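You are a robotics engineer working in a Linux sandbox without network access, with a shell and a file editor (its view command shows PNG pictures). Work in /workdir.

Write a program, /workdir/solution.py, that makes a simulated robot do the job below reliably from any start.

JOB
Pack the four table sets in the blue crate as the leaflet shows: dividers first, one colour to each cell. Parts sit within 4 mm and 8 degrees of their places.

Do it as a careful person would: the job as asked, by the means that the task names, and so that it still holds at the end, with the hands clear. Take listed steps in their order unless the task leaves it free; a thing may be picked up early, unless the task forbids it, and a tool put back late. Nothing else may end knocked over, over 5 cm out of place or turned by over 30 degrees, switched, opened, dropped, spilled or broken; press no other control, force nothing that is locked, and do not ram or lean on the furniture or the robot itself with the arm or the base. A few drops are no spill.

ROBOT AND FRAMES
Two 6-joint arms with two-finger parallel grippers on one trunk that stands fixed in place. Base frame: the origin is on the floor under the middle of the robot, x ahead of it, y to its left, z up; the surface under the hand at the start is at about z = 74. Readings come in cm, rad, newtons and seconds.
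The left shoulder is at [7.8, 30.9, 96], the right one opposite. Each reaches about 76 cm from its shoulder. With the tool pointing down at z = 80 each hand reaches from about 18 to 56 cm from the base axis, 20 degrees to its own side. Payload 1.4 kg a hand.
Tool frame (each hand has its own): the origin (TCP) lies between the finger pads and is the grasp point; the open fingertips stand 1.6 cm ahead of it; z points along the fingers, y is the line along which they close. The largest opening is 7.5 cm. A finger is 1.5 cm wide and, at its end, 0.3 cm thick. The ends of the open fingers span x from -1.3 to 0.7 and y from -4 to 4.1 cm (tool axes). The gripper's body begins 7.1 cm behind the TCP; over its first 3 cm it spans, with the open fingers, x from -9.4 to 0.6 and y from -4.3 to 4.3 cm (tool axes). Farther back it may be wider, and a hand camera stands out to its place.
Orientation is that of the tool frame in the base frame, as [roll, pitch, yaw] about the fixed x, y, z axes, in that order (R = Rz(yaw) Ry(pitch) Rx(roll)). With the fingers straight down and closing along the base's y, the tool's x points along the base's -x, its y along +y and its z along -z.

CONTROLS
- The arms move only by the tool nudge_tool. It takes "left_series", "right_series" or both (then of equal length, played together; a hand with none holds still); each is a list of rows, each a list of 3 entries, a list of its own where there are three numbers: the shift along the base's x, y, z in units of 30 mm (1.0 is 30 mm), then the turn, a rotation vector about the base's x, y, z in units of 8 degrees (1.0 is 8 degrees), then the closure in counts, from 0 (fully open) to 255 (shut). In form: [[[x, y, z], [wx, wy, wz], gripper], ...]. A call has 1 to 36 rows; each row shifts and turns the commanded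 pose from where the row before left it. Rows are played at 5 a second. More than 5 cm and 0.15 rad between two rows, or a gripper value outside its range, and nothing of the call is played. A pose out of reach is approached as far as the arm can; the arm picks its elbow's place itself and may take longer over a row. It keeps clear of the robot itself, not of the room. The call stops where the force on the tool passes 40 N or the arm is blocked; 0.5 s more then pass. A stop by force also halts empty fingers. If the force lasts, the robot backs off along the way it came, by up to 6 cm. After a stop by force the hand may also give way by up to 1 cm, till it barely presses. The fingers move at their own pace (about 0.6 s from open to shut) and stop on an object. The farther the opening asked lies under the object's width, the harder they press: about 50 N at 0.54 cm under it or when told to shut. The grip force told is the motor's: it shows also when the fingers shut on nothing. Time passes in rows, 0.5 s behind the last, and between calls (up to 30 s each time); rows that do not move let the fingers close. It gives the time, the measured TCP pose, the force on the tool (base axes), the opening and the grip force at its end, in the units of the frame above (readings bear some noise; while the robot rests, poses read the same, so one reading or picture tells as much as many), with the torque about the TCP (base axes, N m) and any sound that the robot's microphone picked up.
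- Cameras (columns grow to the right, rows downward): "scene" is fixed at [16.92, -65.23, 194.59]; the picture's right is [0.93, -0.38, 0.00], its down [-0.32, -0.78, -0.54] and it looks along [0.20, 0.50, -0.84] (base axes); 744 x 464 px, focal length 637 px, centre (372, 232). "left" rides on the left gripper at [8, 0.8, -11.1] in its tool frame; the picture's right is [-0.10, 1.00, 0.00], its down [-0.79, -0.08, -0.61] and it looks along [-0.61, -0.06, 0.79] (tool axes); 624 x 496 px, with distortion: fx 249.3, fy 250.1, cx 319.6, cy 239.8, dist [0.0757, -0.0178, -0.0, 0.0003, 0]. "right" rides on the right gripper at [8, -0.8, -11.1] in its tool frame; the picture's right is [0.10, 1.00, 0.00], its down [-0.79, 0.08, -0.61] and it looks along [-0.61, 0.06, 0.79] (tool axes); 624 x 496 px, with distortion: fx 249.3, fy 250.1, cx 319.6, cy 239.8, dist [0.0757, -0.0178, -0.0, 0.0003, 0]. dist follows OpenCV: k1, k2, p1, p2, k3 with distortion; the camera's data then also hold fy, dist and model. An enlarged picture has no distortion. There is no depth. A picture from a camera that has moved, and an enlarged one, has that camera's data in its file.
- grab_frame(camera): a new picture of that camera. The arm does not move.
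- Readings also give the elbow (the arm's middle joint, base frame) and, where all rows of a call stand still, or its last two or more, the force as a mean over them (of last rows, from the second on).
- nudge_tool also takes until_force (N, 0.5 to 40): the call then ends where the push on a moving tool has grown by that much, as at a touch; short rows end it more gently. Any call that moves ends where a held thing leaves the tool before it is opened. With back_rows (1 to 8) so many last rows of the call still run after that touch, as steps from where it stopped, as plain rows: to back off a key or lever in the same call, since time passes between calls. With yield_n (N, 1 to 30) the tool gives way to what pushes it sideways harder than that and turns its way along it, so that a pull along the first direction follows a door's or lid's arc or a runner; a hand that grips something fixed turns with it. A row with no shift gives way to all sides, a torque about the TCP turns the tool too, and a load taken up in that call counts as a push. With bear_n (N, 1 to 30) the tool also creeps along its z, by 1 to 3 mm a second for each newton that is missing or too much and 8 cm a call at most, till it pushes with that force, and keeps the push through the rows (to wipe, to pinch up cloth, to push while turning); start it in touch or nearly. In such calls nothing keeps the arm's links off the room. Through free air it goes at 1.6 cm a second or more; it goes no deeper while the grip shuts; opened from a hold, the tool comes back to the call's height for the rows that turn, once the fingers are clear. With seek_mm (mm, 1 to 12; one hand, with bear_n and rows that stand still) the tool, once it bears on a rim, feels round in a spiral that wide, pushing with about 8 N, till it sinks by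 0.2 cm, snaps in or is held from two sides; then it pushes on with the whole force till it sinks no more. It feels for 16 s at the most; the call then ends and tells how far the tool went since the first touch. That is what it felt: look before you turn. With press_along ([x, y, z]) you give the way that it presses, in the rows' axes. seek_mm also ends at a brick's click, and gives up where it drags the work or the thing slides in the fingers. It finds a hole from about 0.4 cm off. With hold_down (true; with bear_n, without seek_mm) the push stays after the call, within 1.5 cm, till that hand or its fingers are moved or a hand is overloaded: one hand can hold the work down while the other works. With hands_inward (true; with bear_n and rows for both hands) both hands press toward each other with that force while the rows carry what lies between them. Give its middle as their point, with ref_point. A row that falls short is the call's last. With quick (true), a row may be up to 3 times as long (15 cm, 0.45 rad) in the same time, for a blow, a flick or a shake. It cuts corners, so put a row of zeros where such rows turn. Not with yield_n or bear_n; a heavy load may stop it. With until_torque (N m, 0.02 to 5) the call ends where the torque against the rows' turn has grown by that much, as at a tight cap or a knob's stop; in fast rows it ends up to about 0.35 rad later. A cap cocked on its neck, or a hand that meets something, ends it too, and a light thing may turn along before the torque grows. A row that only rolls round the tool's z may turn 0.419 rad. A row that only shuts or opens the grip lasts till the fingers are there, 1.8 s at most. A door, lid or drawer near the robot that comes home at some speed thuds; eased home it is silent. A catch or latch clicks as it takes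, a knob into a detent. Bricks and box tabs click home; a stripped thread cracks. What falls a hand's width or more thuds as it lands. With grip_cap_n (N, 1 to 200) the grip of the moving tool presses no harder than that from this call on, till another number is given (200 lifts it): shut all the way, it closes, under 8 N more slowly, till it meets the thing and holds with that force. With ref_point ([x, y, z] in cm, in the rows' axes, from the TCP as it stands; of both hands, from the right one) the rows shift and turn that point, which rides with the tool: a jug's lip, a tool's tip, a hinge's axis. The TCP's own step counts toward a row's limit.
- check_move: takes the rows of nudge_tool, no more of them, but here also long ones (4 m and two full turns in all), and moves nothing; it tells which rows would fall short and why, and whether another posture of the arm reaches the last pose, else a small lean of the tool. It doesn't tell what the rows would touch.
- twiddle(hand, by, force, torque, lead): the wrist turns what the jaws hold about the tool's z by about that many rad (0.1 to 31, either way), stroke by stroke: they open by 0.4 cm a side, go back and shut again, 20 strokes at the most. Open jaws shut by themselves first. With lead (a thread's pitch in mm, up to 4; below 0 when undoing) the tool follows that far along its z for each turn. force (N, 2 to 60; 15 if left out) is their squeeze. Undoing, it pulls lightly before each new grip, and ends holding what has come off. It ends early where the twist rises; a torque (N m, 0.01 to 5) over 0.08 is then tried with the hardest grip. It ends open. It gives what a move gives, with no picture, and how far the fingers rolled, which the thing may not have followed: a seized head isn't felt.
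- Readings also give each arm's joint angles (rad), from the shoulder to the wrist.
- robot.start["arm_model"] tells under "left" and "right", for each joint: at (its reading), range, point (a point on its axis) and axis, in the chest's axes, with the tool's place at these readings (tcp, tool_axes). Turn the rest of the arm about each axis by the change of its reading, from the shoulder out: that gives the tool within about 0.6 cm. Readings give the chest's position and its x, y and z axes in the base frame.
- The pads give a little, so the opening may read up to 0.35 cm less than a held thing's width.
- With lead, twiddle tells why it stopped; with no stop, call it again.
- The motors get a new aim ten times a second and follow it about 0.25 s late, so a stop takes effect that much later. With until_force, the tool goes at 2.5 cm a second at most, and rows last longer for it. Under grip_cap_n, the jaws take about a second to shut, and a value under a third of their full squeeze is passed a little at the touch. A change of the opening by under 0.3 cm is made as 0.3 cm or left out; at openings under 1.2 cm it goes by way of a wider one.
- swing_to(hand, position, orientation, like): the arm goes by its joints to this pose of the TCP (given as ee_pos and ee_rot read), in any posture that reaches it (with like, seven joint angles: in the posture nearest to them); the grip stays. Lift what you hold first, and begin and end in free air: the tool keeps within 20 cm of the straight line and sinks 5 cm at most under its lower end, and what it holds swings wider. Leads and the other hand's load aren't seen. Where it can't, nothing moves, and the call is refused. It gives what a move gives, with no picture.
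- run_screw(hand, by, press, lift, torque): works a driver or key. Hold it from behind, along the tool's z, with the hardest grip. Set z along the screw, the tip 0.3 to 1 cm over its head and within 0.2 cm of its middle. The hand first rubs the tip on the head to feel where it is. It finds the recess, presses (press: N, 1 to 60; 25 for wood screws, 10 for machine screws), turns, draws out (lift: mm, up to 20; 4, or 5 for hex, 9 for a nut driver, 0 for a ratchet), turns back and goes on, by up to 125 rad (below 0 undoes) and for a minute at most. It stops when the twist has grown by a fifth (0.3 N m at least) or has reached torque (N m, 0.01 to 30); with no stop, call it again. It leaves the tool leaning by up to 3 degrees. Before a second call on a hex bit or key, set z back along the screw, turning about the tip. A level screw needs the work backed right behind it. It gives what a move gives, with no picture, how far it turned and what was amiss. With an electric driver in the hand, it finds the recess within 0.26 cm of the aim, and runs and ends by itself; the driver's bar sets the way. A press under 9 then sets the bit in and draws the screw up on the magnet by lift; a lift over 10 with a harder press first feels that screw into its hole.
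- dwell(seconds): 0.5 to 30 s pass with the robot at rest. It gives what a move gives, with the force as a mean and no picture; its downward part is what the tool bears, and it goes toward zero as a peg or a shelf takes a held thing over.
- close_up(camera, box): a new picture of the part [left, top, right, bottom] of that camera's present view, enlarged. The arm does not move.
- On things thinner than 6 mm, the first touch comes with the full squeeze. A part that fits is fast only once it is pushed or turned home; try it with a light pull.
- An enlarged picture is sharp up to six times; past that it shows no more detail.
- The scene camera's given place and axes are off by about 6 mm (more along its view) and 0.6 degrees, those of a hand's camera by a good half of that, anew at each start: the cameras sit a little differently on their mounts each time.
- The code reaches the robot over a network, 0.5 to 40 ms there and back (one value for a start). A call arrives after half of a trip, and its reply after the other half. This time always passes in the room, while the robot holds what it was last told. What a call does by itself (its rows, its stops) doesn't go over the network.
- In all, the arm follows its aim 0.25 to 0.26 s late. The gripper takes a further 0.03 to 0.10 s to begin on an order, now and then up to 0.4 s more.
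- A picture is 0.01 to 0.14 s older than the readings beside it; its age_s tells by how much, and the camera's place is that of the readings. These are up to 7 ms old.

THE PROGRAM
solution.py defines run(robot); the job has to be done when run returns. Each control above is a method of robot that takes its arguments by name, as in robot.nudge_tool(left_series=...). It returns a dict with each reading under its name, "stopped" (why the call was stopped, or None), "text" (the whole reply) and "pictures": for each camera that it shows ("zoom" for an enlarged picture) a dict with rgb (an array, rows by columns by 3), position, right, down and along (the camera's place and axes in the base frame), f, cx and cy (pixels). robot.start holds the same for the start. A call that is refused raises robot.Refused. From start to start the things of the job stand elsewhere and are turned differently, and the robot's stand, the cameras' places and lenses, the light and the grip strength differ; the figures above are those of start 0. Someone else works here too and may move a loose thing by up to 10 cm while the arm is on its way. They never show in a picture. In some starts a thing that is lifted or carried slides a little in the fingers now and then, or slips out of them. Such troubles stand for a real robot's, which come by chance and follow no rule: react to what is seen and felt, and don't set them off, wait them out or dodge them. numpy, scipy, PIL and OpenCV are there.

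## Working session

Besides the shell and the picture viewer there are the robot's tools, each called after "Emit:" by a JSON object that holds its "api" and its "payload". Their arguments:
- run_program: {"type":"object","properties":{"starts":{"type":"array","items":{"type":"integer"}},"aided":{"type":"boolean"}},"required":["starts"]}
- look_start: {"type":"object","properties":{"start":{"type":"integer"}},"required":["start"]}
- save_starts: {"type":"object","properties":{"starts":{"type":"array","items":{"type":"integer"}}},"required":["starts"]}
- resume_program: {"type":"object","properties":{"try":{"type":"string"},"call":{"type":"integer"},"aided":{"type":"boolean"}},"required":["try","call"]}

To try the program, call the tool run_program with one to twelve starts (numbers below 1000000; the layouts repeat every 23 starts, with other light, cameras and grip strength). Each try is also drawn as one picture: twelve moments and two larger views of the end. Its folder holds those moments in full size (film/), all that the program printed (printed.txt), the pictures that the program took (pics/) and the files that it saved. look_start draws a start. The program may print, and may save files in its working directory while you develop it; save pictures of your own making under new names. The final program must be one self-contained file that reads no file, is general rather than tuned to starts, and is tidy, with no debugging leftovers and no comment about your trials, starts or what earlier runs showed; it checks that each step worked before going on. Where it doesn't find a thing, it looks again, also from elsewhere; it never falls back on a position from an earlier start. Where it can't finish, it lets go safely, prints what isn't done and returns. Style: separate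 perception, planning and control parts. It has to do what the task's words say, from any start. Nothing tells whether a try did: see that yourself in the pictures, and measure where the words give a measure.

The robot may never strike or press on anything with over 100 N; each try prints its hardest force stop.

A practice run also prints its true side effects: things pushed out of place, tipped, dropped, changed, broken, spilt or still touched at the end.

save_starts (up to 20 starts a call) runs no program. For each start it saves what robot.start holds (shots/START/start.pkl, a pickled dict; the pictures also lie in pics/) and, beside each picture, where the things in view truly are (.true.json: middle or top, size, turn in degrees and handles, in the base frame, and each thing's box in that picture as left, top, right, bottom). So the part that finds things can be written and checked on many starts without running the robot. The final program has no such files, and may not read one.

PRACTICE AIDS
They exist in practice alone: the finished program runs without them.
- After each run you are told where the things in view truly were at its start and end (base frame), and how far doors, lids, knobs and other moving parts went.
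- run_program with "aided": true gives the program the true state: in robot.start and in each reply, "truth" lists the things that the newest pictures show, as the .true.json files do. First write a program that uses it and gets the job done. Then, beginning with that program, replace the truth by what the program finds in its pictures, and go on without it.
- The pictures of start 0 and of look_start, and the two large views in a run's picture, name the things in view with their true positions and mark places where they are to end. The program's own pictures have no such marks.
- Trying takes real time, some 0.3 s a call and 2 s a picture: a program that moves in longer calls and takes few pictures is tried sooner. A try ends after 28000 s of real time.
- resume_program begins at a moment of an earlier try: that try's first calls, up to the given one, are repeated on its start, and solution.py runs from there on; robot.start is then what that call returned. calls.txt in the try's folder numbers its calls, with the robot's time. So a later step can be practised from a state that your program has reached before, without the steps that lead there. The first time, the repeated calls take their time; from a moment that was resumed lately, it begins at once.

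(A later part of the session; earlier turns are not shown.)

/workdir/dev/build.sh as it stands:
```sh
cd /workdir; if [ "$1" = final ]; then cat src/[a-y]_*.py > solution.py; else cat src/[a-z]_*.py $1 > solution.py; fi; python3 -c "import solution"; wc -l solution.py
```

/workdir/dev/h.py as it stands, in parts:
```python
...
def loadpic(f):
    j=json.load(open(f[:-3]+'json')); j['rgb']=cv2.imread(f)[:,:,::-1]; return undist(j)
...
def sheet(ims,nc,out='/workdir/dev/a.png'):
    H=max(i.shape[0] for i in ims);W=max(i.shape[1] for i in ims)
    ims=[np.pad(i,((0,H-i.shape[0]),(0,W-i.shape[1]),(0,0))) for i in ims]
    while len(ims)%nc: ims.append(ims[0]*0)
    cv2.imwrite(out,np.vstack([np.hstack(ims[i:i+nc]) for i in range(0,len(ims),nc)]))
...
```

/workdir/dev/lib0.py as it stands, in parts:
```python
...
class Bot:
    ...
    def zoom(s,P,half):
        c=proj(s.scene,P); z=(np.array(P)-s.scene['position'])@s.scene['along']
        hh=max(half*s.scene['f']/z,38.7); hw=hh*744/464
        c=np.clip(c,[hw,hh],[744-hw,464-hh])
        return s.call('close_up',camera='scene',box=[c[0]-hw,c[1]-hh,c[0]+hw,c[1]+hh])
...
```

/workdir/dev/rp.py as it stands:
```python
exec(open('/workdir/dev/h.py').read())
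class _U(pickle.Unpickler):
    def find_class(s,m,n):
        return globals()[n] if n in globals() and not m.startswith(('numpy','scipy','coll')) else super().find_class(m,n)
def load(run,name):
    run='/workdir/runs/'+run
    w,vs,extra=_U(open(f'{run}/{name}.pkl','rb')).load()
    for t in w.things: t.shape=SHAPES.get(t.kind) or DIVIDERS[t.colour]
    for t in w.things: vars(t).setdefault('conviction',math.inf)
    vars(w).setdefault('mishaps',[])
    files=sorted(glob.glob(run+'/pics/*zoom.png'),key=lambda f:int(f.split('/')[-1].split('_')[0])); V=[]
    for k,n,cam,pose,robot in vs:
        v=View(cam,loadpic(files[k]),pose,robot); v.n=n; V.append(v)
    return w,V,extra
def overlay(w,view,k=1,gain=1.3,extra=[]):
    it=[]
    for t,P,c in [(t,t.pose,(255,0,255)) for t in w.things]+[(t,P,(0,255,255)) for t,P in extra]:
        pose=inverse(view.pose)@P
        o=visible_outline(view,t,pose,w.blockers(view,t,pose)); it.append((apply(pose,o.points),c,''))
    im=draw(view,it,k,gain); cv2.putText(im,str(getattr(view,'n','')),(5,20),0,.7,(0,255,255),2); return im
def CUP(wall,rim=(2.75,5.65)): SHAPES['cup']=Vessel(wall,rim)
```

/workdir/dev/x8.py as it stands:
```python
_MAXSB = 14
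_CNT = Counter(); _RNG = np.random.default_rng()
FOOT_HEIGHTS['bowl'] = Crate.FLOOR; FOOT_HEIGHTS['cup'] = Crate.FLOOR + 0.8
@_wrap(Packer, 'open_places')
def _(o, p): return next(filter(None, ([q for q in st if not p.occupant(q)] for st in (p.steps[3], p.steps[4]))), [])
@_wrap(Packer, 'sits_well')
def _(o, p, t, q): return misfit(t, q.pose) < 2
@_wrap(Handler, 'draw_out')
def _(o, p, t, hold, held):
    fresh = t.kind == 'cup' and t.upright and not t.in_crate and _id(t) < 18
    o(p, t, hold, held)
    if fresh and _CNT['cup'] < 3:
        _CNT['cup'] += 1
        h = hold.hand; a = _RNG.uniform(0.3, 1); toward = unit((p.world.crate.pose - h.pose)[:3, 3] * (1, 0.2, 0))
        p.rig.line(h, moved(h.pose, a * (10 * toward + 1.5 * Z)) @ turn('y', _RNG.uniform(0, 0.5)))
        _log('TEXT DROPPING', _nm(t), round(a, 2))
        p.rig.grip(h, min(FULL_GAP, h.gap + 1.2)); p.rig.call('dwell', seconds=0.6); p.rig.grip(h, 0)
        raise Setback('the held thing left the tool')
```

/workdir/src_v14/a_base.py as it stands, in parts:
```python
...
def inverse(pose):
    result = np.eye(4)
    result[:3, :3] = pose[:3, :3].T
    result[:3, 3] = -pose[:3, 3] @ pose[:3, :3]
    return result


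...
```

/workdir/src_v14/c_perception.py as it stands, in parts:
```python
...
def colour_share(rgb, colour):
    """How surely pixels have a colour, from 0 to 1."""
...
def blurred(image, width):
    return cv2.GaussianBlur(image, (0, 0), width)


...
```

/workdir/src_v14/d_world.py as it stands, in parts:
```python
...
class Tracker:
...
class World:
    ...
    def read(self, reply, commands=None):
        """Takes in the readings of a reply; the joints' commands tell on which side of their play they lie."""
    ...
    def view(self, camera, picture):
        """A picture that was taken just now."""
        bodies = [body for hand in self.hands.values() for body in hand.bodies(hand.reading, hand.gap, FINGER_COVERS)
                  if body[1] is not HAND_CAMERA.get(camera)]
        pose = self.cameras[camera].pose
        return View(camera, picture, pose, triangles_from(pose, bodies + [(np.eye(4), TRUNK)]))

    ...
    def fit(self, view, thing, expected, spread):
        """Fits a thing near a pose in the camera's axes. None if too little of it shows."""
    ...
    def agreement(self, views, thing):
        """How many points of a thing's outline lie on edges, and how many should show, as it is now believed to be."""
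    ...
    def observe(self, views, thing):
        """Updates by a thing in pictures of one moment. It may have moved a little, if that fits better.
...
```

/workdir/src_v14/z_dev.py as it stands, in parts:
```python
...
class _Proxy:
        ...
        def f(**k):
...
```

```bash
cd /workdir; cat > dev/t74.py <<'E'
exec(open('/workdir/dev/rp.py').read())
run='037_start301'
w,V,_=load(run,'w033'); w.observe(V,w.crate)
files=sorted(glob.glob(f'/workdir/runs/{run}/pics/*zoom.png'),key=lambda f:int(f.split('/')[-1].split('_')[0]))
k=_U(open(f'/workdir/runs/{run}/w033.pkl','rb')).load()[1][0][0]
v=w.view('right',loadpic(files[k+1])); print(files[k+1])
s=w.fit(v,w.crate,inverse(v.pose)@w.crate.pose,3*Tracker.MODEL_ERROR); print(s.quality,s.count,s.surprise,w.agreement([v],w.crate))
v0=w.view('right',loadpic(files[k-1])); s=w.fit(v0,w.crate,inverse(v.pose)@w.crate.pose,3*Tracker.MODEL_ERROR); print(s.quality,s.count,s.surprise)
sheet([overlay(w,v,1.5),overlay(w,v0,1.5)],2)
E
python3 dev/t74.py
```

```text
/workdir/runs/037_start301/pics/042_zoom.png
1.0 113 2.784185845111166 (np.float64(113.0), 113)
0.99115044 113 3.063065643374657
```

View /workdir/dev/a.png

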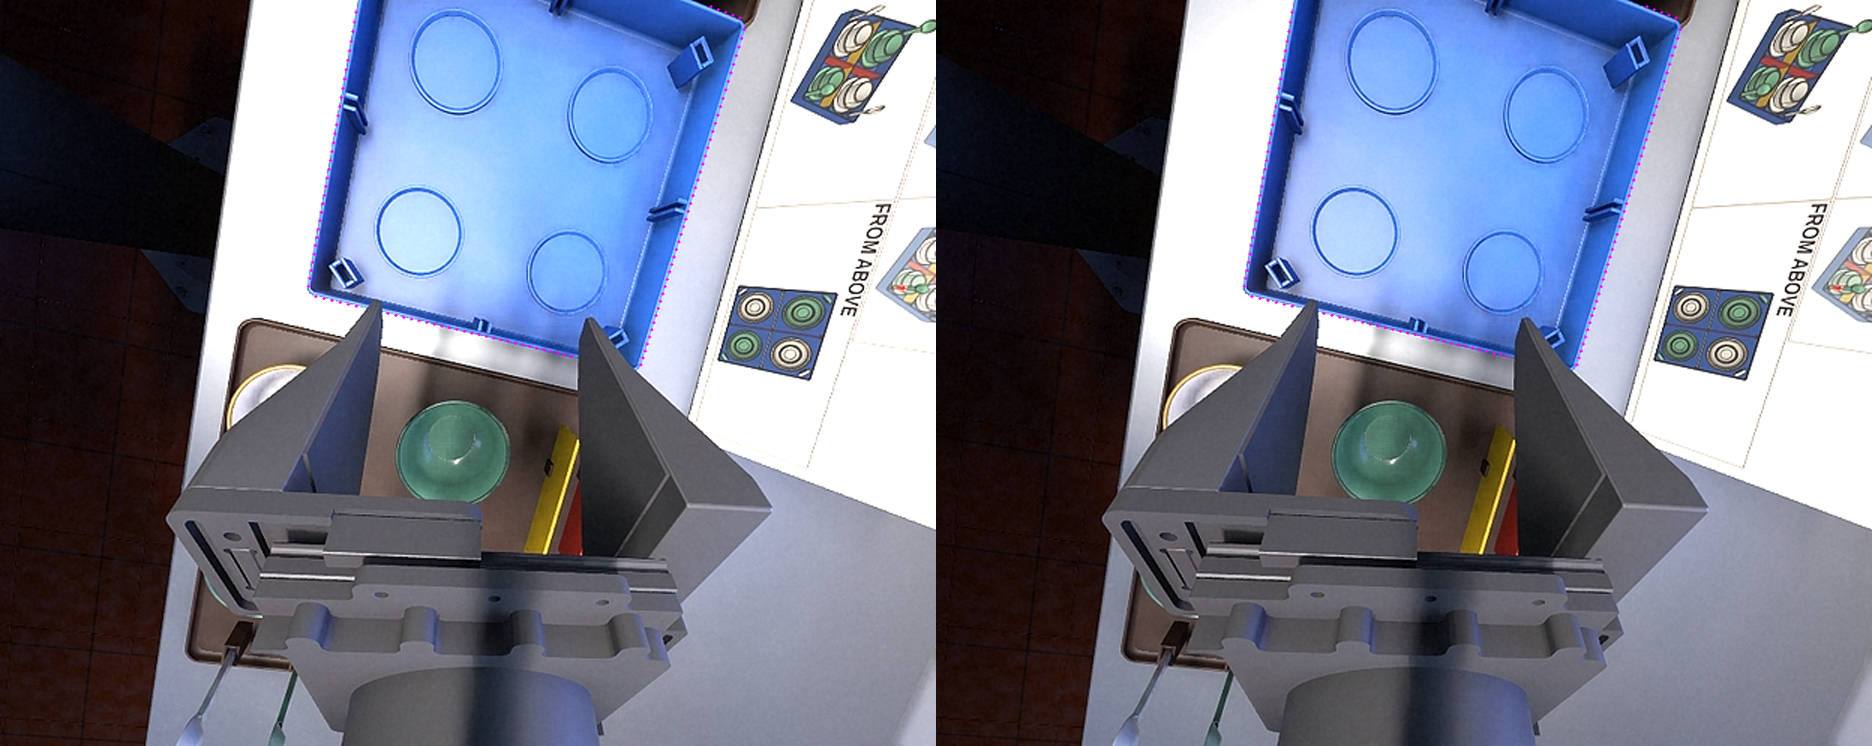

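```bash
cd /workdir; sed "s/FOOT_HEIGHTS\['bowl'\] = Crate.FLOOR; FOOT_HEIGHTS\['cup'\] = Crate.FLOOR + 0.8/FOOT_HEIGHTS['cup'] = Crate.FLOOR + 0.5/; s/p.steps\[3\]/p.steps[2]/; s/uniform(0, 0.5)/uniform(0.1, 0.6)/; s/a \* (10 \* toward/a * (8 * toward/" dev/x8.py > dev/x9.py; sh dev/build.sh dev/x9.py; rm -r src_v14; cp -r src src_v14
```

```text
2886 solution.py
```

Emit:
{"api": "run_program", "payload": {"starts": [302,305,309,310,316,319]}}

```text
start 302: the program ran to its end; ended at 204 s after 116 calls; force stops 0; side effects: none; picture: runs/038_start302/film.png
truly, at the start (base frame, cm): blue crate middle [39.5, 7.0, 76.3], turned -90.0 degrees; yellow divider middle [51.5, -24.0, 76.5], turned -90.0 degrees; red divider middle [54.8, -24.0, 76.5], turned -90.0 degrees; white side dish middle [29.7, 44.2, 75.6], turned -90.0 degrees; white soup bowl middle [29.5, -14.5, 76.7], turned -90.0 degrees; white tasting cup middle [52.5, 48.5, 77.2], turned -90.0 degrees; white soup spoon middle [28.0, -36.8, 80.7], turned -90.0 degrees; green side dish middle [29.7, 30.7, 75.6], turned -90.0 degrees; green soup bowl middle [29.5, -26.3, 76.7], turned -90.0 degrees; green tasting cup middle [52.5, 40.7, 77.2], turned -90.0 degrees; green soup spoon middle [33.6, -36.8, 80.7], turned -90.0 degrees; white side dish middle [42.2, 44.2, 75.6], turned -90.0 degrees; white soup bowl middle [41.7, -26.3, 76.7], turned -90.0 degrees; white tasting cup middle [52.5, 25.1, 77.2], turned -90.0 degrees; white soup spoon middle [39.2, -36.8, 80.7], turned -90.0 degrees; green side dish middle [42.2, 30.7, 75.6], turned -90.0 degrees
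truly, at the end (base frame, cm): blue crate middle [39.5, 7.0, 76.3], turned -90.0 degrees; yellow divider middle [51.5, -24.0, 76.5], turned -90.0 degrees; red divider middle [54.8, -24.0, 76.5], turned -90.0 degrees; white side dish middle [29.7, 44.2, 75.6], turned -90.0 degrees; white soup bowl middle [29.5, -14.5, 76.7], turned -90.0 degrees; white tasting cup middle [52.5, 48.5, 77.2], turned -90.0 degrees; white soup spoon middle [28.0, -36.8, 80.7], turned -90.0 degrees; green side dish middle [29.7, 30.7, 75.6], turned -90.0 degrees; green soup bowl middle [29.5, -26.3, 76.7], turned -90.0 degrees; green tasting cup middle [52.5, 40.7, 77.2], turned -90.0 degrees; green soup spoon middle [33.6, -36.8, 80.7], turned -90.0 degrees; white side dish middle [42.2, 44.2, 75.6], turned -90.0 degrees; white soup bowl middle [41.7, -26.3, 76.7], turned -90.0 degrees; white tasting cup middle [52.5, 25.1, 77.2], turned -90.0 degrees; white soup spoon middle [39.2, -36.8, 80.7], turned -90.0 degrees; green side dish middle [42.2, 30.7, 75.6], turned -90.0 degrees
Setback: the crate was not found.
Setback: the crate was not found.
Setback: the crate was not found.
Nothing is packed: the crate was not found.
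real 323 s cpu 45

start 305: the program ran to its end; ended at 691 s after 377 calls; force stops 0; side effects: none; picture: runs/038_start305/film.png
truly, at the start (base frame, cm): blue crate middle [44.5, 7.0, 76.3], turned -90.0 degrees; yellow divider middle [56.3, -23.8, 76.5], turned -90.0 degrees; red divider middle [59.6, -23.8, 76.5], turned -90.0 degrees; white side dish middle [34.7, 44.2, 75.6], turned -90.0 degrees; white soup bowl middle [34.3, -14.4, 76.7], turned -90.0 degrees; white tasting cup middle [57.5, 48.5, 77.2], turned -90.0 degrees; white soup spoon middle [32.9, -36.8, 80.7], turned -90.0 degrees; green side dish middle [34.7, 30.7, 75.6], turned -90.0 degrees; green soup bowl middle [34.3, -26.2, 76.7], turned -90.0 degrees; green tasting cup middle [57.5, 40.7, 77.2], turned -90.0 degrees; green soup spoon middle [38.5, -36.7, 80.7], turned -90.0 degrees; white side dish middle [47.2, 44.2, 75.6], turned -90.0 degrees; white soup bowl middle [46.5, -26.2, 76.7], turned -90.0 degrees; white tasting cup middle [57.5, 25.1, 77.2], turned -90.0 degrees; white soup spoon middle [44.1, -36.7, 80.7], turned -90.0 degrees; green side dish middle [47.2, 30.7, 75.6], turned -90.0 degrees
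truly, at the end (base frame, cm): blue crate middle [44.5, 7.0, 76.3], turned -90.0 degrees; yellow divider middle [56.3, -23.8, 76.5], turned -90.0 degrees; red divider middle [59.6, -23.8, 76.5], turned -90.0 degrees; white side dish middle [50.9, 0.5, 75.6], turned -88.0 degrees; white soup bowl middle [34.3, -14.4, 76.7], turned -90.0 degrees; white tasting cup middle [50.9, 0.5, 77.7], turned -165.0 degrees; white soup spoon middle [32.9, -36.8, 80.7], turned -90.0 degrees; green side dish middle [50.9, 13.7, 75.6], turned -31.0 degrees; green soup bowl middle [34.3, -26.2, 76.7], turned -90.0 degrees; green tasting cup middle [37.9, 0.5, 77.7], turned -90.0 degrees; green soup spoon middle [38.5, -36.7, 80.7], turned -90.0 degrees; white side dish middle [38.0, 13.5, 75.6], turned -167.0 degrees; white soup bowl middle [46.5, -26.2, 76.7], turned -90.0 degrees; white tasting cup middle [38.0, 13.4, 77.7], turned 130.0 degrees; white soup spoon middle [44.1, -36.7, 80.7], turned -90.0 degrees; green side dish middle [38.1, 0.5, 75.6], turned -165.0 degrees
Setback: the held thing left the tool.
Setback: the held thing left the tool.
Setback: the held thing left the tool.
Not packed: yellow divider, red divider, green bowl, white bowl, white bowl, green bowl, green spoon, white spoon, white spoon, green spoon.
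real 999 s cpu 78

start 309: the program ran to its end; ended at 595 s after 328 calls; force stops 0; side effects: none; picture: runs/038_start309/film.png
truly, at the start (base frame, cm): blue crate middle [49.5, 7.0, 76.3], turned -90.0 degrees; yellow divider middle [62.8, -23.8, 76.5], turned -90.0 degrees; red divider middle [66.1, -23.8, 76.5], turned -90.0 degrees; white side dish middle [39.7, 44.2, 75.6], turned -90.0 degrees; white soup bowl middle [40.8, -14.2, 76.7], turned -90.0 degrees; white tasting cup middle [62.5, 48.5, 77.2], turned -90.0 degrees; white soup spoon middle [39.3, -36.5, 80.7], turned -90.0 degrees; green side dish middle [37.1, 32.3, 75.6], turned -90.0 degrees; green soup bowl middle [40.8, -26.0, 76.7], turned -90.0 degrees; green tasting cup middle [62.5, 40.7, 77.2], turned -90.0 degrees; green soup spoon middle [44.9, -36.5, 80.7], turned -90.0 degrees; white side dish middle [52.2, 44.2, 75.6], turned -90.0 degrees; white soup bowl middle [53.0, -26.1, 76.7], turned -90.0 degrees; white tasting cup middle [62.5, 25.1, 77.2], turned -90.0 degrees; white soup spoon middle [50.5, -36.5, 80.7], turned -90.0 degrees; green side dish middle [52.2, 30.7, 75.6], turned -90.0 degrees
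truly, at the end (base frame, cm): blue crate middle [49.5, 7.0, 76.3], turned -90.0 degrees; yellow divider middle [62.8, -23.8, 76.5], turned -90.0 degrees; red divider middle [66.1, -23.8, 76.5], turned -90.0 degrees; white side dish middle [56.0, 0.4, 75.6], turned -60.0 degrees; white soup bowl middle [40.8, -14.2, 76.7], turned -90.0 degrees; white tasting cup middle [42.8, 13.5, 77.7], turned -90.0 degrees; white soup spoon middle [39.3, -36.5, 80.7], turned -90.0 degrees; green side dish middle [55.9, 13.4, 75.6], turned -60.0 degrees; green soup bowl middle [40.8, -26.0, 76.7], turned -90.0 degrees; green tasting cup middle [55.8, 13.4, 77.7], turned -135.0 degrees; green soup spoon middle [44.9, -36.5, 80.7], turned -90.0 degrees; white side dish middle [42.9, 13.6, 75.6], turned -74.0 degrees; white soup bowl middle [53.0, -26.1, 76.7], turned -90.0 degrees; white tasting cup middle [55.9, 0.5, 77.7], turned -135.0 degrees; white soup spoon middle [50.5, -36.5, 80.7], turned -90.0 degrees; green side dish middle [42.9, 0.5, 75.6], turned -177.0 degrees
Setback: the held thing left the tool.
Setback: the held thing left the tool.
Setback: the held thing left the tool.
Not packed: yellow divider, red divider, green bowl, white bowl, white bowl, green bowl, green spoon, white spoon, white spoon, green spoon.
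real 895 s cpu 59

start 310: the program ran to its end; ended at 638 s after 342 calls; force stops 0; side effects: none; picture: runs/038_start310/film.png
truly, at the start (base frame, cm): blue crate middle [49.5, 27.0, 76.3], turned -90.0 degrees; yellow divider middle [61.2, -4.4, 76.5], turned -90.0 degrees; red divider middle [64.5, -4.4, 76.5], turned -90.0 degrees; white side dish middle [39.7, 64.2, 75.6], turned -90.0 degrees; white soup bowl middle [39.2, 5.3, 76.7], turned -90.0 degrees; white tasting cup middle [62.5, 68.5, 77.2], turned -90.0 degrees; white soup spoon middle [37.6, -17.0, 80.7], turned -90.0 degrees; green side dish middle [39.7, 50.7, 75.6], turned -90.0 degrees; green soup bowl middle [39.1, -6.5, 76.7], turned -90.0 degrees; green tasting cup middle [62.5, 60.7, 77.2], turned -90.0 degrees; green soup spoon middle [43.2, -17.0, 80.7], turned -90.0 degrees; white side dish middle [52.2, 64.2, 75.6], turned -90.0 degrees; white soup bowl middle [51.3, -6.6, 76.7], turned -90.0 degrees; white tasting cup middle [62.5, 45.1, 77.2], turned -90.0 degrees; white soup spoon middle [48.8, -17.1, 80.7], turned -90.0 degrees; green side dish middle [52.2, 50.7, 75.6], turned -90.0 degrees
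truly, at the end (base frame, cm): blue crate middle [49.5, 27.0, 76.3], turned -90.0 degrees; yellow divider middle [61.2, -4.4, 76.5], turned -90.0 degrees; red divider middle [64.5, -4.4, 76.5], turned -90.0 degrees; white side dish middle [43.3, 33.3, 75.6], turned -158.0 degrees; white soup bowl middle [39.2, 5.3, 76.7], turned -90.0 degrees; white tasting cup middle [43.2, 33.4, 77.7], turned -135.0 degrees; white soup spoon middle [37.6, -17.0, 80.7], turned -90.0 degrees; green side dish middle [56.0, 33.6, 75.6], turned -61.0 degrees; green soup bowl middle [39.1, -6.5, 76.7], turned -90.0 degrees; green tasting cup middle [55.9, 33.5, 77.7], turned -120.0 degrees; green soup spoon middle [43.2, -17.0, 80.7], turned -90.0 degrees; white side dish middle [56.2, 20.6, 75.6], turned -151.0 degrees; white soup bowl middle [51.3, -6.6, 76.7], turned -90.0 degrees; white tasting cup middle [56.1, 20.4, 77.7], turned -88.0 degrees; white soup spoon middle [48.8, -17.1, 80.7], turned -90.0 degrees; green side dish middle [43.2, 20.5, 75.6], turned -135.0 degrees
Setback: the held thing left the tool.
Setback: the held thing left the tool.
Setback: the held thing left the tool.
Not packed: yellow divider, red divider, green bowl, white bowl, white bowl, green bowl, green spoon, white spoon, white spoon, green spoon.
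real 950 s cpu 64

start 316: the program ran to its end; ended at 735 s after 398 calls; force stops 0; side effects: none; picture: runs/038_start316/film.png
truly, at the start (base frame, cm): blue crate middle [49.2, 16.9, 76.3], turned -89.0 degrees; yellow divider middle [56.6, -14.6, 76.5], turned -90.0 degrees; red divider middle [59.9, -14.6, 76.5], turned -90.0 degrees; white side dish middle [34.7, 54.2, 75.6], turned -90.0 degrees; white soup bowl middle [34.6, -5.1, 76.7], turned -90.0 degrees; white tasting cup middle [57.5, 58.5, 77.2], turned -90.0 degrees; white soup spoon middle [33.1, -27.4, 80.7], turned -90.0 degrees; green side dish middle [34.7, 40.7, 75.6], turned -90.0 degrees; green soup bowl middle [34.6, -16.9, 76.7], turned -90.0 degrees; green tasting cup middle [57.5, 50.7, 77.2], turned -90.0 degrees; green soup spoon middle [38.7, -27.4, 80.7], turned -90.0 degrees; white side dish middle [47.2, 54.2, 75.6], turned -90.0 degrees; white soup bowl middle [46.8, -16.9, 76.7], turned -90.0 degrees; white tasting cup middle [57.5, 35.1, 77.2], turned -90.0 degrees; white soup spoon middle [44.3, -27.4, 80.7], turned -90.0 degrees; green side dish middle [47.2, 40.7, 75.6], turned -90.0 degrees
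truly, at the end (base frame, cm): blue crate middle [49.2, 16.9, 76.3], turned -89.0 degrees; yellow divider middle [56.6, -14.6, 76.5], turned -90.0 degrees; red divider middle [59.9, -14.6, 76.5], turned -90.0 degrees; white side dish middle [42.6, 23.3, 75.6], turned -162.0 degrees; white soup bowl middle [34.6, -5.1, 76.7], turned -90.0 degrees; white tasting cup middle [42.6, 23.4, 77.7], turned -120.0 degrees; white soup spoon middle [33.1, -27.4, 80.7], turned -90.0 degrees; green side dish middle [42.8, 10.4, 75.6], turned -105.0 degrees; green soup bowl middle [34.6, -16.9, 76.7], turned -90.0 degrees; green tasting cup middle [42.5, 10.4, 77.7], turned -61.0 degrees; green soup spoon middle [38.7, -27.4, 80.7], turned -90.0 degrees; white side dish middle [55.8, 10.4, 75.6], turned -103.0 degrees; white soup bowl middle [46.8, -16.9, 76.7], turned -90.0 degrees; white tasting cup middle [55.6, 10.6, 77.7], turned 178.0 degrees; white soup spoon middle [44.3, -27.4, 80.7], turned -90.0 degrees; green side dish middle [55.6, 23.5, 75.6], turned -60.0 degrees
Setback: the right camera does not show the crate where it should be.
Setback: the held thing left the tool.
Setback: the held thing left the tool.
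Setback: the held thing left the tool.
Not packed: yellow divider, red divider, green bowl, white bowl, white bowl, green bowl, green spoon, white spoon, white spoon, green spoon.
real 1069 s cpu 84

start 319: the program ran to its end; ended at 621 s after 332 calls; force stops 0; side effects: none; picture: runs/038_start319/film.png
truly, at the start (base frame, cm): blue crate middle [49.5, 22.0, 76.3], turned -90.0 degrees; yellow divider middle [61.5, -9.0, 76.5], turned -90.0 degrees; red divider middle [64.8, -9.0, 76.5], turned -90.0 degrees; white side dish middle [39.7, 59.2, 75.6], turned -90.0 degrees; white soup bowl middle [39.5, 0.5, 76.7], turned -90.0 degrees; white tasting cup middle [62.5, 63.5, 77.2], turned -90.0 degrees; white soup spoon middle [38.0, -21.8, 80.7], turned -90.0 degrees; green side dish middle [38.7, 42.3, 75.6], turned 96.0 degrees; green soup bowl middle [39.5, -11.3, 76.7], turned -90.0 degrees; green tasting cup middle [62.5, 55.7, 77.2], turned -90.0 degrees; green soup spoon middle [43.6, -21.8, 80.7], turned -90.0 degrees; white side dish middle [52.2, 59.2, 75.6], turned -90.0 degrees; white soup bowl middle [51.7, -11.3, 76.7], turned -90.0 degrees; white tasting cup middle [62.5, 40.1, 77.2], turned -90.0 degrees; white soup spoon middle [49.2, -21.8, 80.7], turned -90.0 degrees; green side dish middle [52.2, 45.7, 75.6], turned -90.0 degrees
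truly, at the end (base frame, cm): blue crate middle [49.5, 22.0, 76.3], turned -90.0 degrees; yellow divider middle [61.5, -9.0, 76.5], turned -90.0 degrees; red divider middle [64.8, -9.0, 76.5], turned -90.0 degrees; white side dish middle [55.9, 15.5, 75.6], turned -120.0 degrees; white soup bowl middle [39.5, 0.5, 76.7], turned -90.0 degrees; white tasting cup middle [42.8, 28.5, 77.7], turned -119.0 degrees; white soup spoon middle [38.0, -21.8, 80.7], turned -90.0 degrees; green side dish middle [56.1, 28.6, 75.6], turned 78.0 degrees; green soup bowl middle [39.5, -11.3, 76.7], turned -90.0 degrees; green tasting cup middle [55.9, 28.5, 77.7], turned -105.0 degrees; green soup spoon middle [43.6, -21.8, 80.7], turned -90.0 degrees; white side dish middle [42.9, 28.5, 75.6], turned -73.0 degrees; white soup bowl middle [51.7, -11.3, 76.7], turned -90.0 degrees; white tasting cup middle [55.9, 15.4, 77.7], turned -89.0 degrees; white soup spoon middle [49.2, -21.8, 80.7], turned -90.0 degrees; green side dish middle [43.0, 15.6, 75.6], turned -135.0 degrees
Setback: the held thing left the tool.
Setback: the held thing left the tool.
Setback: the held thing left the tool.
Not packed: yellow divider, red divider, green bowl, white bowl, white bowl, green bowl, green spoon, white spoon, white spoon, green spoon.
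real 915 s cpu 63
```

```bash
cd /workdir; head -30 runs/038_start302/log.txt | cut -c1-150; ls runs/038_start302/pics | grep png | head -30 | tr '\n' ' '; grep -c "camera does not show" runs/0[23][0-9]_*/printed.txt | grep -v ":0"; cat > dev/t75.py <<'E'
exec(open('/workdir/dev/h.py').read())
files=sorted(glob.glob(f'/workdir/runs/038_start302/pics/*zoom.png'),key=lambda f:int(f.split('/')[-1].split('_')[0]))
ims=[]
for f in [files[i] for i in (0,1,9,10,12,13)]:
    im=cv2.imread(f); m=colour_share(blurred(im[:,:,::-1].astype(np.float32),.7),'blue')
    ims+=[cv2.resize(im,(465,330)),cv2.resize(np.dstack([m*255]*3).astype(np.uint8),(465,330))]
sheet(ims,4)
E
python3 dev/t75.py
```

```text
   5    5.6   move r [ -8.13 -26.2    5.18] miss [-1.3  0.6 -3.6] dq [-2  4  9 -2  0 -2] F [ 4 -2  3] 7.5
   6    9.5   move l [-9.99 14.59  5.5 ] miss [ 0.7  0.2 -1.7] dq [ 2  2  5 -6  0 -3] F [4 4 4] 7.5
   8   12.3   move r [-11.41  -3.71   0.38] miss [-1.3  1.7  3.6] dq [ -4 -12  -3   7   0  -2] F [ 1  4 -4] 7.5
   9   15.8   move l [ 13.53 -19.4    0.19] miss [ 0.8 -2.   2. ] dq [ 1  2 -9  6 -6 17] F [ 1  2 -2] 7.5
  11   20.1   move l [-25.22  23.23  -0.2 ] miss [-0.  -0.8 -0.8] dq [ 4 -8 10 -7  3 -9] F [1 4 2] 7.5
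  12   24.2   move r [25.25 22.9  -0.45] miss [ 1.1  2.2 -5.9] dq [  0  18   5  -4 -13   3] F [ 4 -2  2] 7.5
  14   26.2   move r [-1.38 -4.93  0.59] miss [-0.5  0.7 -2.4] dq [-2  6  2  2 -7 -1] F [ 0  2 -4] 7.5
  15   31.4   move l [ 23.91 -37.36   0.12] miss [-1.7 -2.4 -0.9] dq [  1   1   1   2 -12  18] F [-2  2 -4] 7.5
  19   37.9   move l [1.86 9.82 0.09] miss [-0.5 -1.9 -0.8] dq [ 5  0  3  0 -1  5] F [-4 -2 -3] 7.5
  22   43.2   move l [ -8.15 -19.61   0.08] miss [ 2.3 -2.   2. ] dq [  0   6 -11  -2   2   1] F [ 0  3 -3] 7.5
  26   49.3   move l [ 5.35 31.84 -0.2 ] miss [-1.3  0.4 -0.5] dq [  0  -2   3   1   2 -14] F [4 0 3] 7.5
  27   53.0   move r [-4.87 27.65 -0.09] miss [-0.7 -1.8  0.6] dq [-1 -8  5  1  3 -3] F [5 1 3] 7.5
  31   60.1   move r [  4.93 -27.4   -0.06] miss [0.9 1.2 2. ] dq [ 4 -2 -5  2  2 17] F [-4  4 -2] 7.5
  33   63.0   move r [ 1.17 14.32 -0.2 ] miss [ 0.2 -0.5 -2. ] dq [ -8   6   2  -1 -11   0] F [ 2 -1  2] 7.5
  36   63.0 SETBACK the crate was not found
  44   75.7   move r [-13.56 -29.05   0.25] miss [-2.7  3.7  2.4] dq [  5 -24  10   5  15  13] F [ 0  4 -2] 7.5
  45   78.7   move l [-11.15  12.34   0.18] miss [-0.4  0.9  0.9] dq [-1 -1 -2 -1  2 -7] F [ 1 -2 -2] 7.5
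  47   81.3   move r [-11.27  -3.99  -0.26] miss [-0.5  2.1 -1.2] dq [ 1 -9 11 -2  5  3] F [ 1  5 -5] 7.5
  48   84.6   move l [ 13.62 -19.49  -0.09] miss [-1.6 -2.  -2.4] dq [ 0 -1  8  1 -6 16] F [-1  1  0] 7.5
  50   88.8   move l [-24.98  23.23   0.24] miss [0.5 3.6 4. ] dq [  6   2 -13  -4   6 -10] F [1 1 0] 7.5
  51   93.0   move r [25.22 22.89  0.05] miss [ 5.4 -0.4  0.7] dq [ -4  21 -19  -2 -12  -9] F [ 4 -2  2] 7.5
  53   95.0   move r [-1.8  -4.67 -0.07] miss [ 0.2  0.4 -2.1] dq [ 1  5  2 -1 -2 -4] F [6 0 3] 7.5
  54  100.2   move l [ 23.87 -37.83  -0.38] miss [-2.2 -2.  -1.4] dq [  0  -1   4   2 -10  17] F [ 4 -2  3] 7.5
  57  104.5   move l [1.91 9.78 0.14] miss [-1.3 -0.4 -0.7] dq [ 0 -3  4  1 -2 -1] F [-4 -1 -3] 7.5
  61  110.8   move l [ -8.07 -19.76   0.07] miss [ 2.1 -2.   2.7] dq [ -1   4 -11  -2   0   6] F [2 0 3] 7.5
  64  116.3   move l [ 5.37 31.83 -0.27] miss [-3.5  2.6  0.2] dq [ -3  -4   1   7  14 -18] F [ 1 -2  0] 7.5
  65  120.1   move r [-4.71 27.61  0.29] miss [ 0.6  0.9 -0.6] dq [ 0  4 -1 -3 -2 -3] F [ 2 -1 -2] 7.5
  69  127.2   move r [  4.81 -27.66   0.06] miss [-2.1 -1.4  0.3] dq [ 0 -6  4  2 16 16] F [ 0  3 -3] 7.5
  71  130.3   move r [ 1.47 14.58 -0.03] miss [1.  0.4 0.2] dq [ 2  3 -3 -2  3  2] F [-1 -2 -1] 7.5
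  74  130.3 SETBACK the crate was not found
000_left.png 000_right.png 000_scene.png 001_zoom.png 003_zoom.png 008_zoom.png 012_zoom.png 016_zoom.png 021_zoom.png 022_zoom.png 023_zoom.png 026_zoom.png 027_zoom.png 030_zoom.png 031_zoom.png 032_zoom.png 036_zoom.png 037_zoom.png 038_zoom.png 042_zoom.png 044_zoom.png 045_zoom.png 046_zoom.png 051_zoom.png 054_zoom.png 059_zoom.png 063_zoom.png 067_zoom.png 071_zoom.png 072_zoom.png runs/025_start149/printed.txt:2
runs/037_start301/printed.txt:1
runs/038_start316/printed.txt:1
```

View /workdir/dev/a.png

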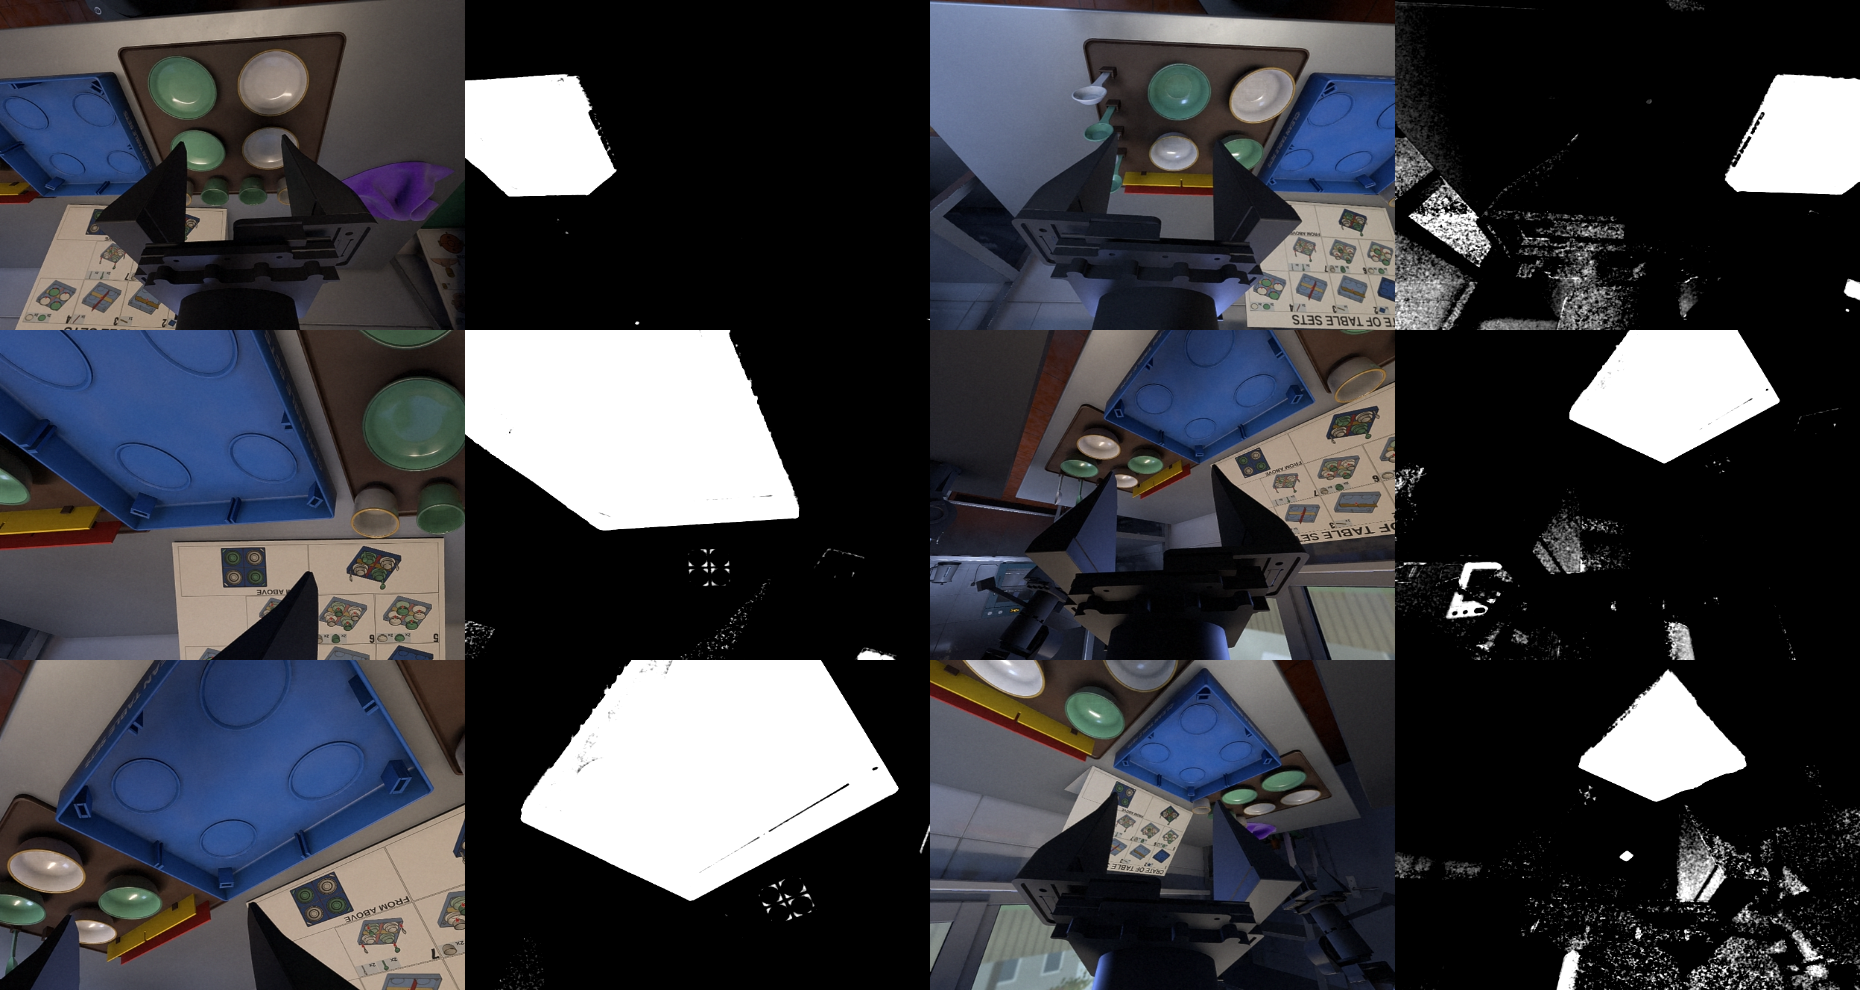

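```bash
cd /workdir; head -c 600 runs/038_start302/pics/008_zoom.json; echo; head -40 runs/038_start302/calls.txt | cut -c1-110; sed -i 's/(0,1,9,10,12,13)/(2,3,4,5,7,8)/' dev/t75.py; python3 dev/t75.py; ls dev | tr '\n' ' '; grep -l discover_crate dev/*.py
```

```text
{"position": [-55.32, -82.73, 206.5], "right": [0.6478, -0.7618, 0.0], "down": [-0.5294, -0.4501, -0.7191], "along": [0.5478, 0.4658, -0.6949], "f": 637.4, "cx": 372.0, "cy": 232.0, "age_s": 0.121}
1 0.1 s close_up
2 0.8 s swing_to
3 0.8 s close_up
4 1.6 s swing_to
5 5.6 s nudge_tool
6 9.5 s nudge_tool
7 9.5 s close_up
8 12.3 s nudge_tool
9 15.8 s nudge_tool
10 15.9 s close_up
11 20.1 s nudge_tool
12 24.2 s nudge_tool
13 24.2 s close_up
14 26.2 s nudge_tool
15 31.4 s nudge_tool
16 31.4 s close_up
17 31.5 s close_up
18 33.7 s close_up
19 37.9 s nudge_tool
20 37.9 s close_up
21 38.0 s close_up
22 43.2 s nudge_tool
23 43.2 s close_up
24 43.4 s close_up
25 44.5 s close_up
26 49.3 s nudge_tool
27 53.0 s nudge_tool
28 53.0 s close_up
29 53.1 s close_up
30 54.3 s close_up
31 60.1 s nudge_tool
32 60.1 s close_up
33 63.0 s nudge_tool
34 63.0 s close_up
35 63.0 s close_up
36 65.7 s close_up
37 68.8 s dwell
38 69.5 s swing_to
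39 70.2 s swing_to
40 70.3 s close_up
T11.npy V.pkl a.png an.py b.png build.sh cal.pkl cal.py cal2.py dv.sh e.py e1.py ev.sh fit_106_left.pkl fit_106_right.pkl fit_123_left.pkl fit_123_right.pkl fit_145_left.pkl fit_145_right.pkl fit_149_left.pkl fit_149_right.pkl fit_156_left.pkl fit_156_right.pkl fit_159_left.pkl fit_159_right.pkl fit_47_left.pkl fit_47_right.pkl fit_54_left.pkl fit_54_right.pkl fit_56_left.pkl fit_56_right.pkl fit_62_left.pkl fit_62_right.pkl fit_66_left.pkl fit_66_right.pkl fit_73_left.pkl fit_73_right.pkl fit_83_left.pkl fit_83_right.pkl fit_96_left.pkl fit_96_right.pkl fr.py fr2.py geo.py geo2.py geo3.py geo4.py geo5.py h.py k0.py leaf.py leaflet.png lg.sh lib0.py lifts.py o1.txt o2.txt rep.py rp.py sh.py sheet.py sheet0.png sheet1.png sight_021_start54.pkl sight_022_start56.pkl sight_022_start66.pkl sight_022_start73.pkl sight_022_start83.pkl sight_023_start47.pkl sight_023_start62.pkl sight_023_start96.pkl sight_024_start106.pkl sight_024_start123.pkl sight_025_start145.pkl sight_025_start149.pkl sight_025_start156.pkl sight_025_start159.pkl slides.py spoons.pkl t1.py t10.py t11.py t12.py t13.py t14.py t15.py t16.py t17.py t18.py t19.py t2.py t20.py t21.py t22.py t23.py t24.pkl t24.py t25.py t26.py t27.py t28.py t29.py t3.py t30.py t31.py t32.py t33.py t34.py t35.py t36.py t37.py t38.py t39.py t4.py t40.py t41.py t42.py t43.py t44.py t45.py t46.py t47.py t48.py t49.py t5.py t50.py t51.py t52.py t53.py t54.py t55.py t56.py t57.py t58.npy t58.py t58b.py t59.py t6.py t60.py t61.py t62.py t63.py t64.py t65.py t66.py t67.py t68.py t69.py t7.py t70.py t71.py t72.py t73.py t74.py t75.py t8.py t9.py tile.py unw.py vis0.py vs1.pkl vs2.pkl x1.py x2.py x3.py x4.py x5.py x6.py x7.py x8.py x9.py dev/t15.py
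dev/t24.py
dev/t40.py
```

View /workdir/dev/a.png

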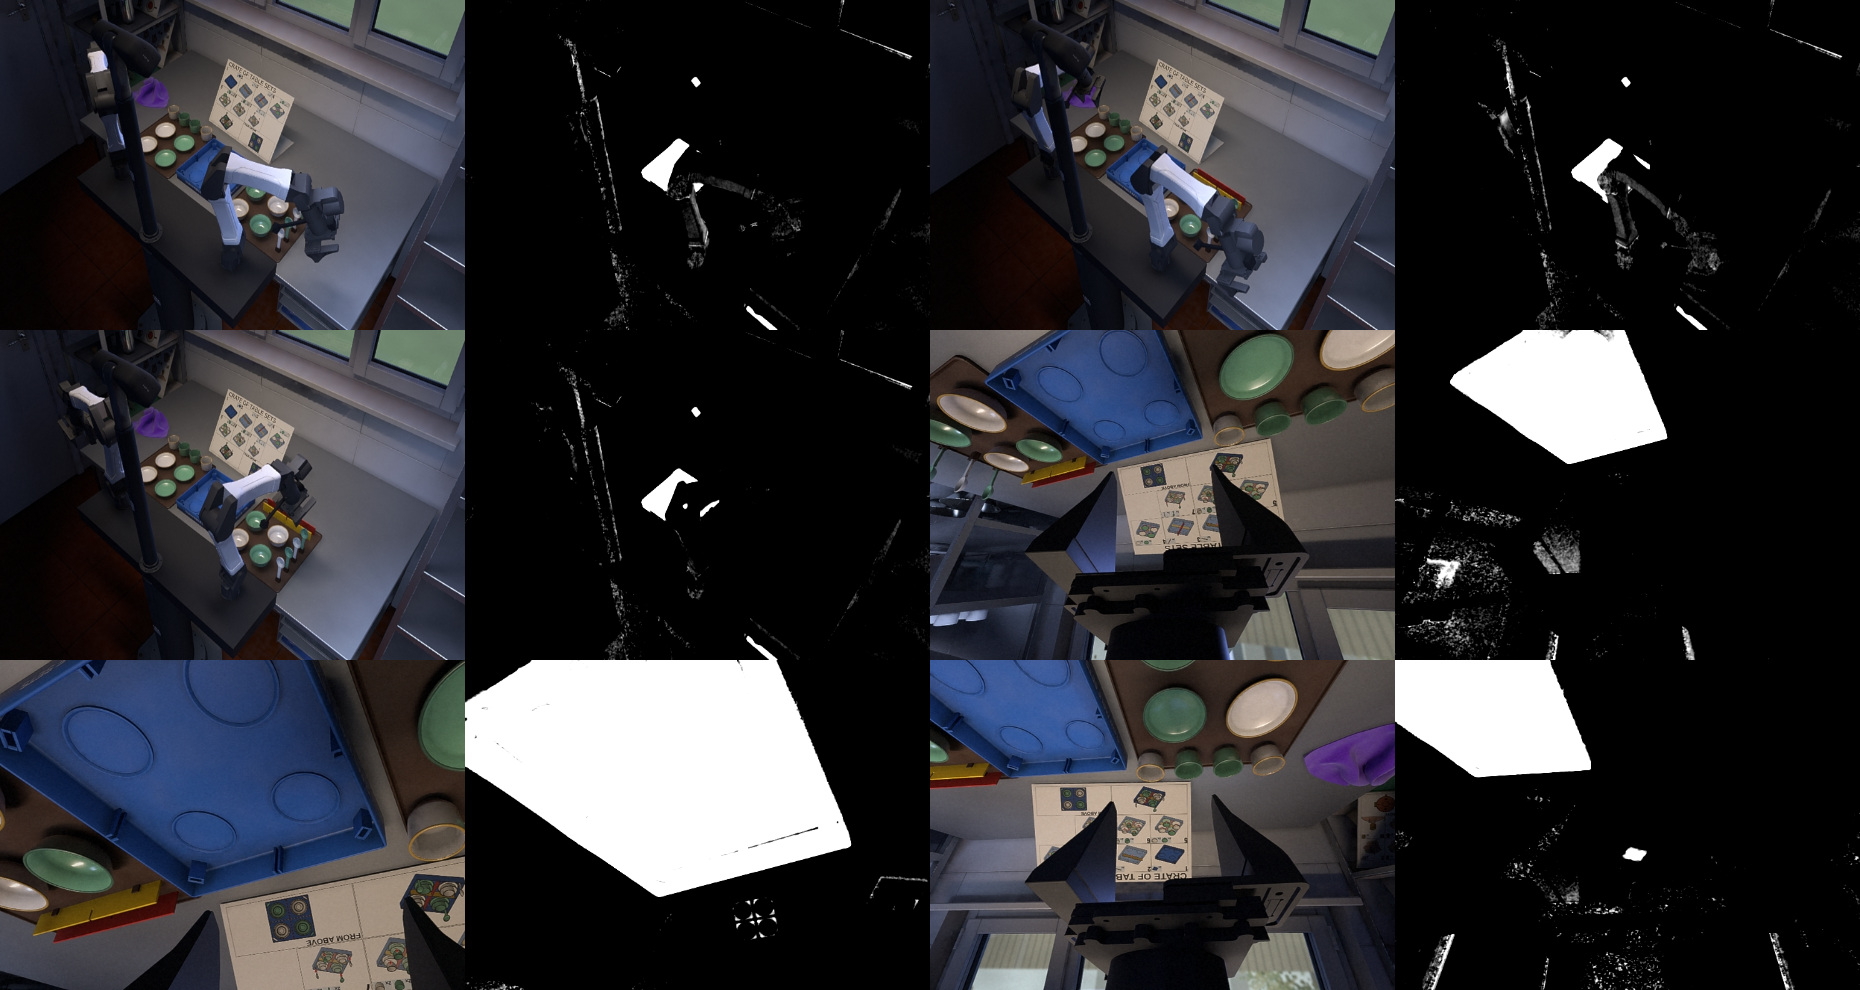

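Emit:
{"api": "save_starts", "payload": {"starts": [302]}}

```text
shots/302: start.pkl, pics/000_scene.true.json, pics/000_right.true.json, pics/000_left.true.json
```

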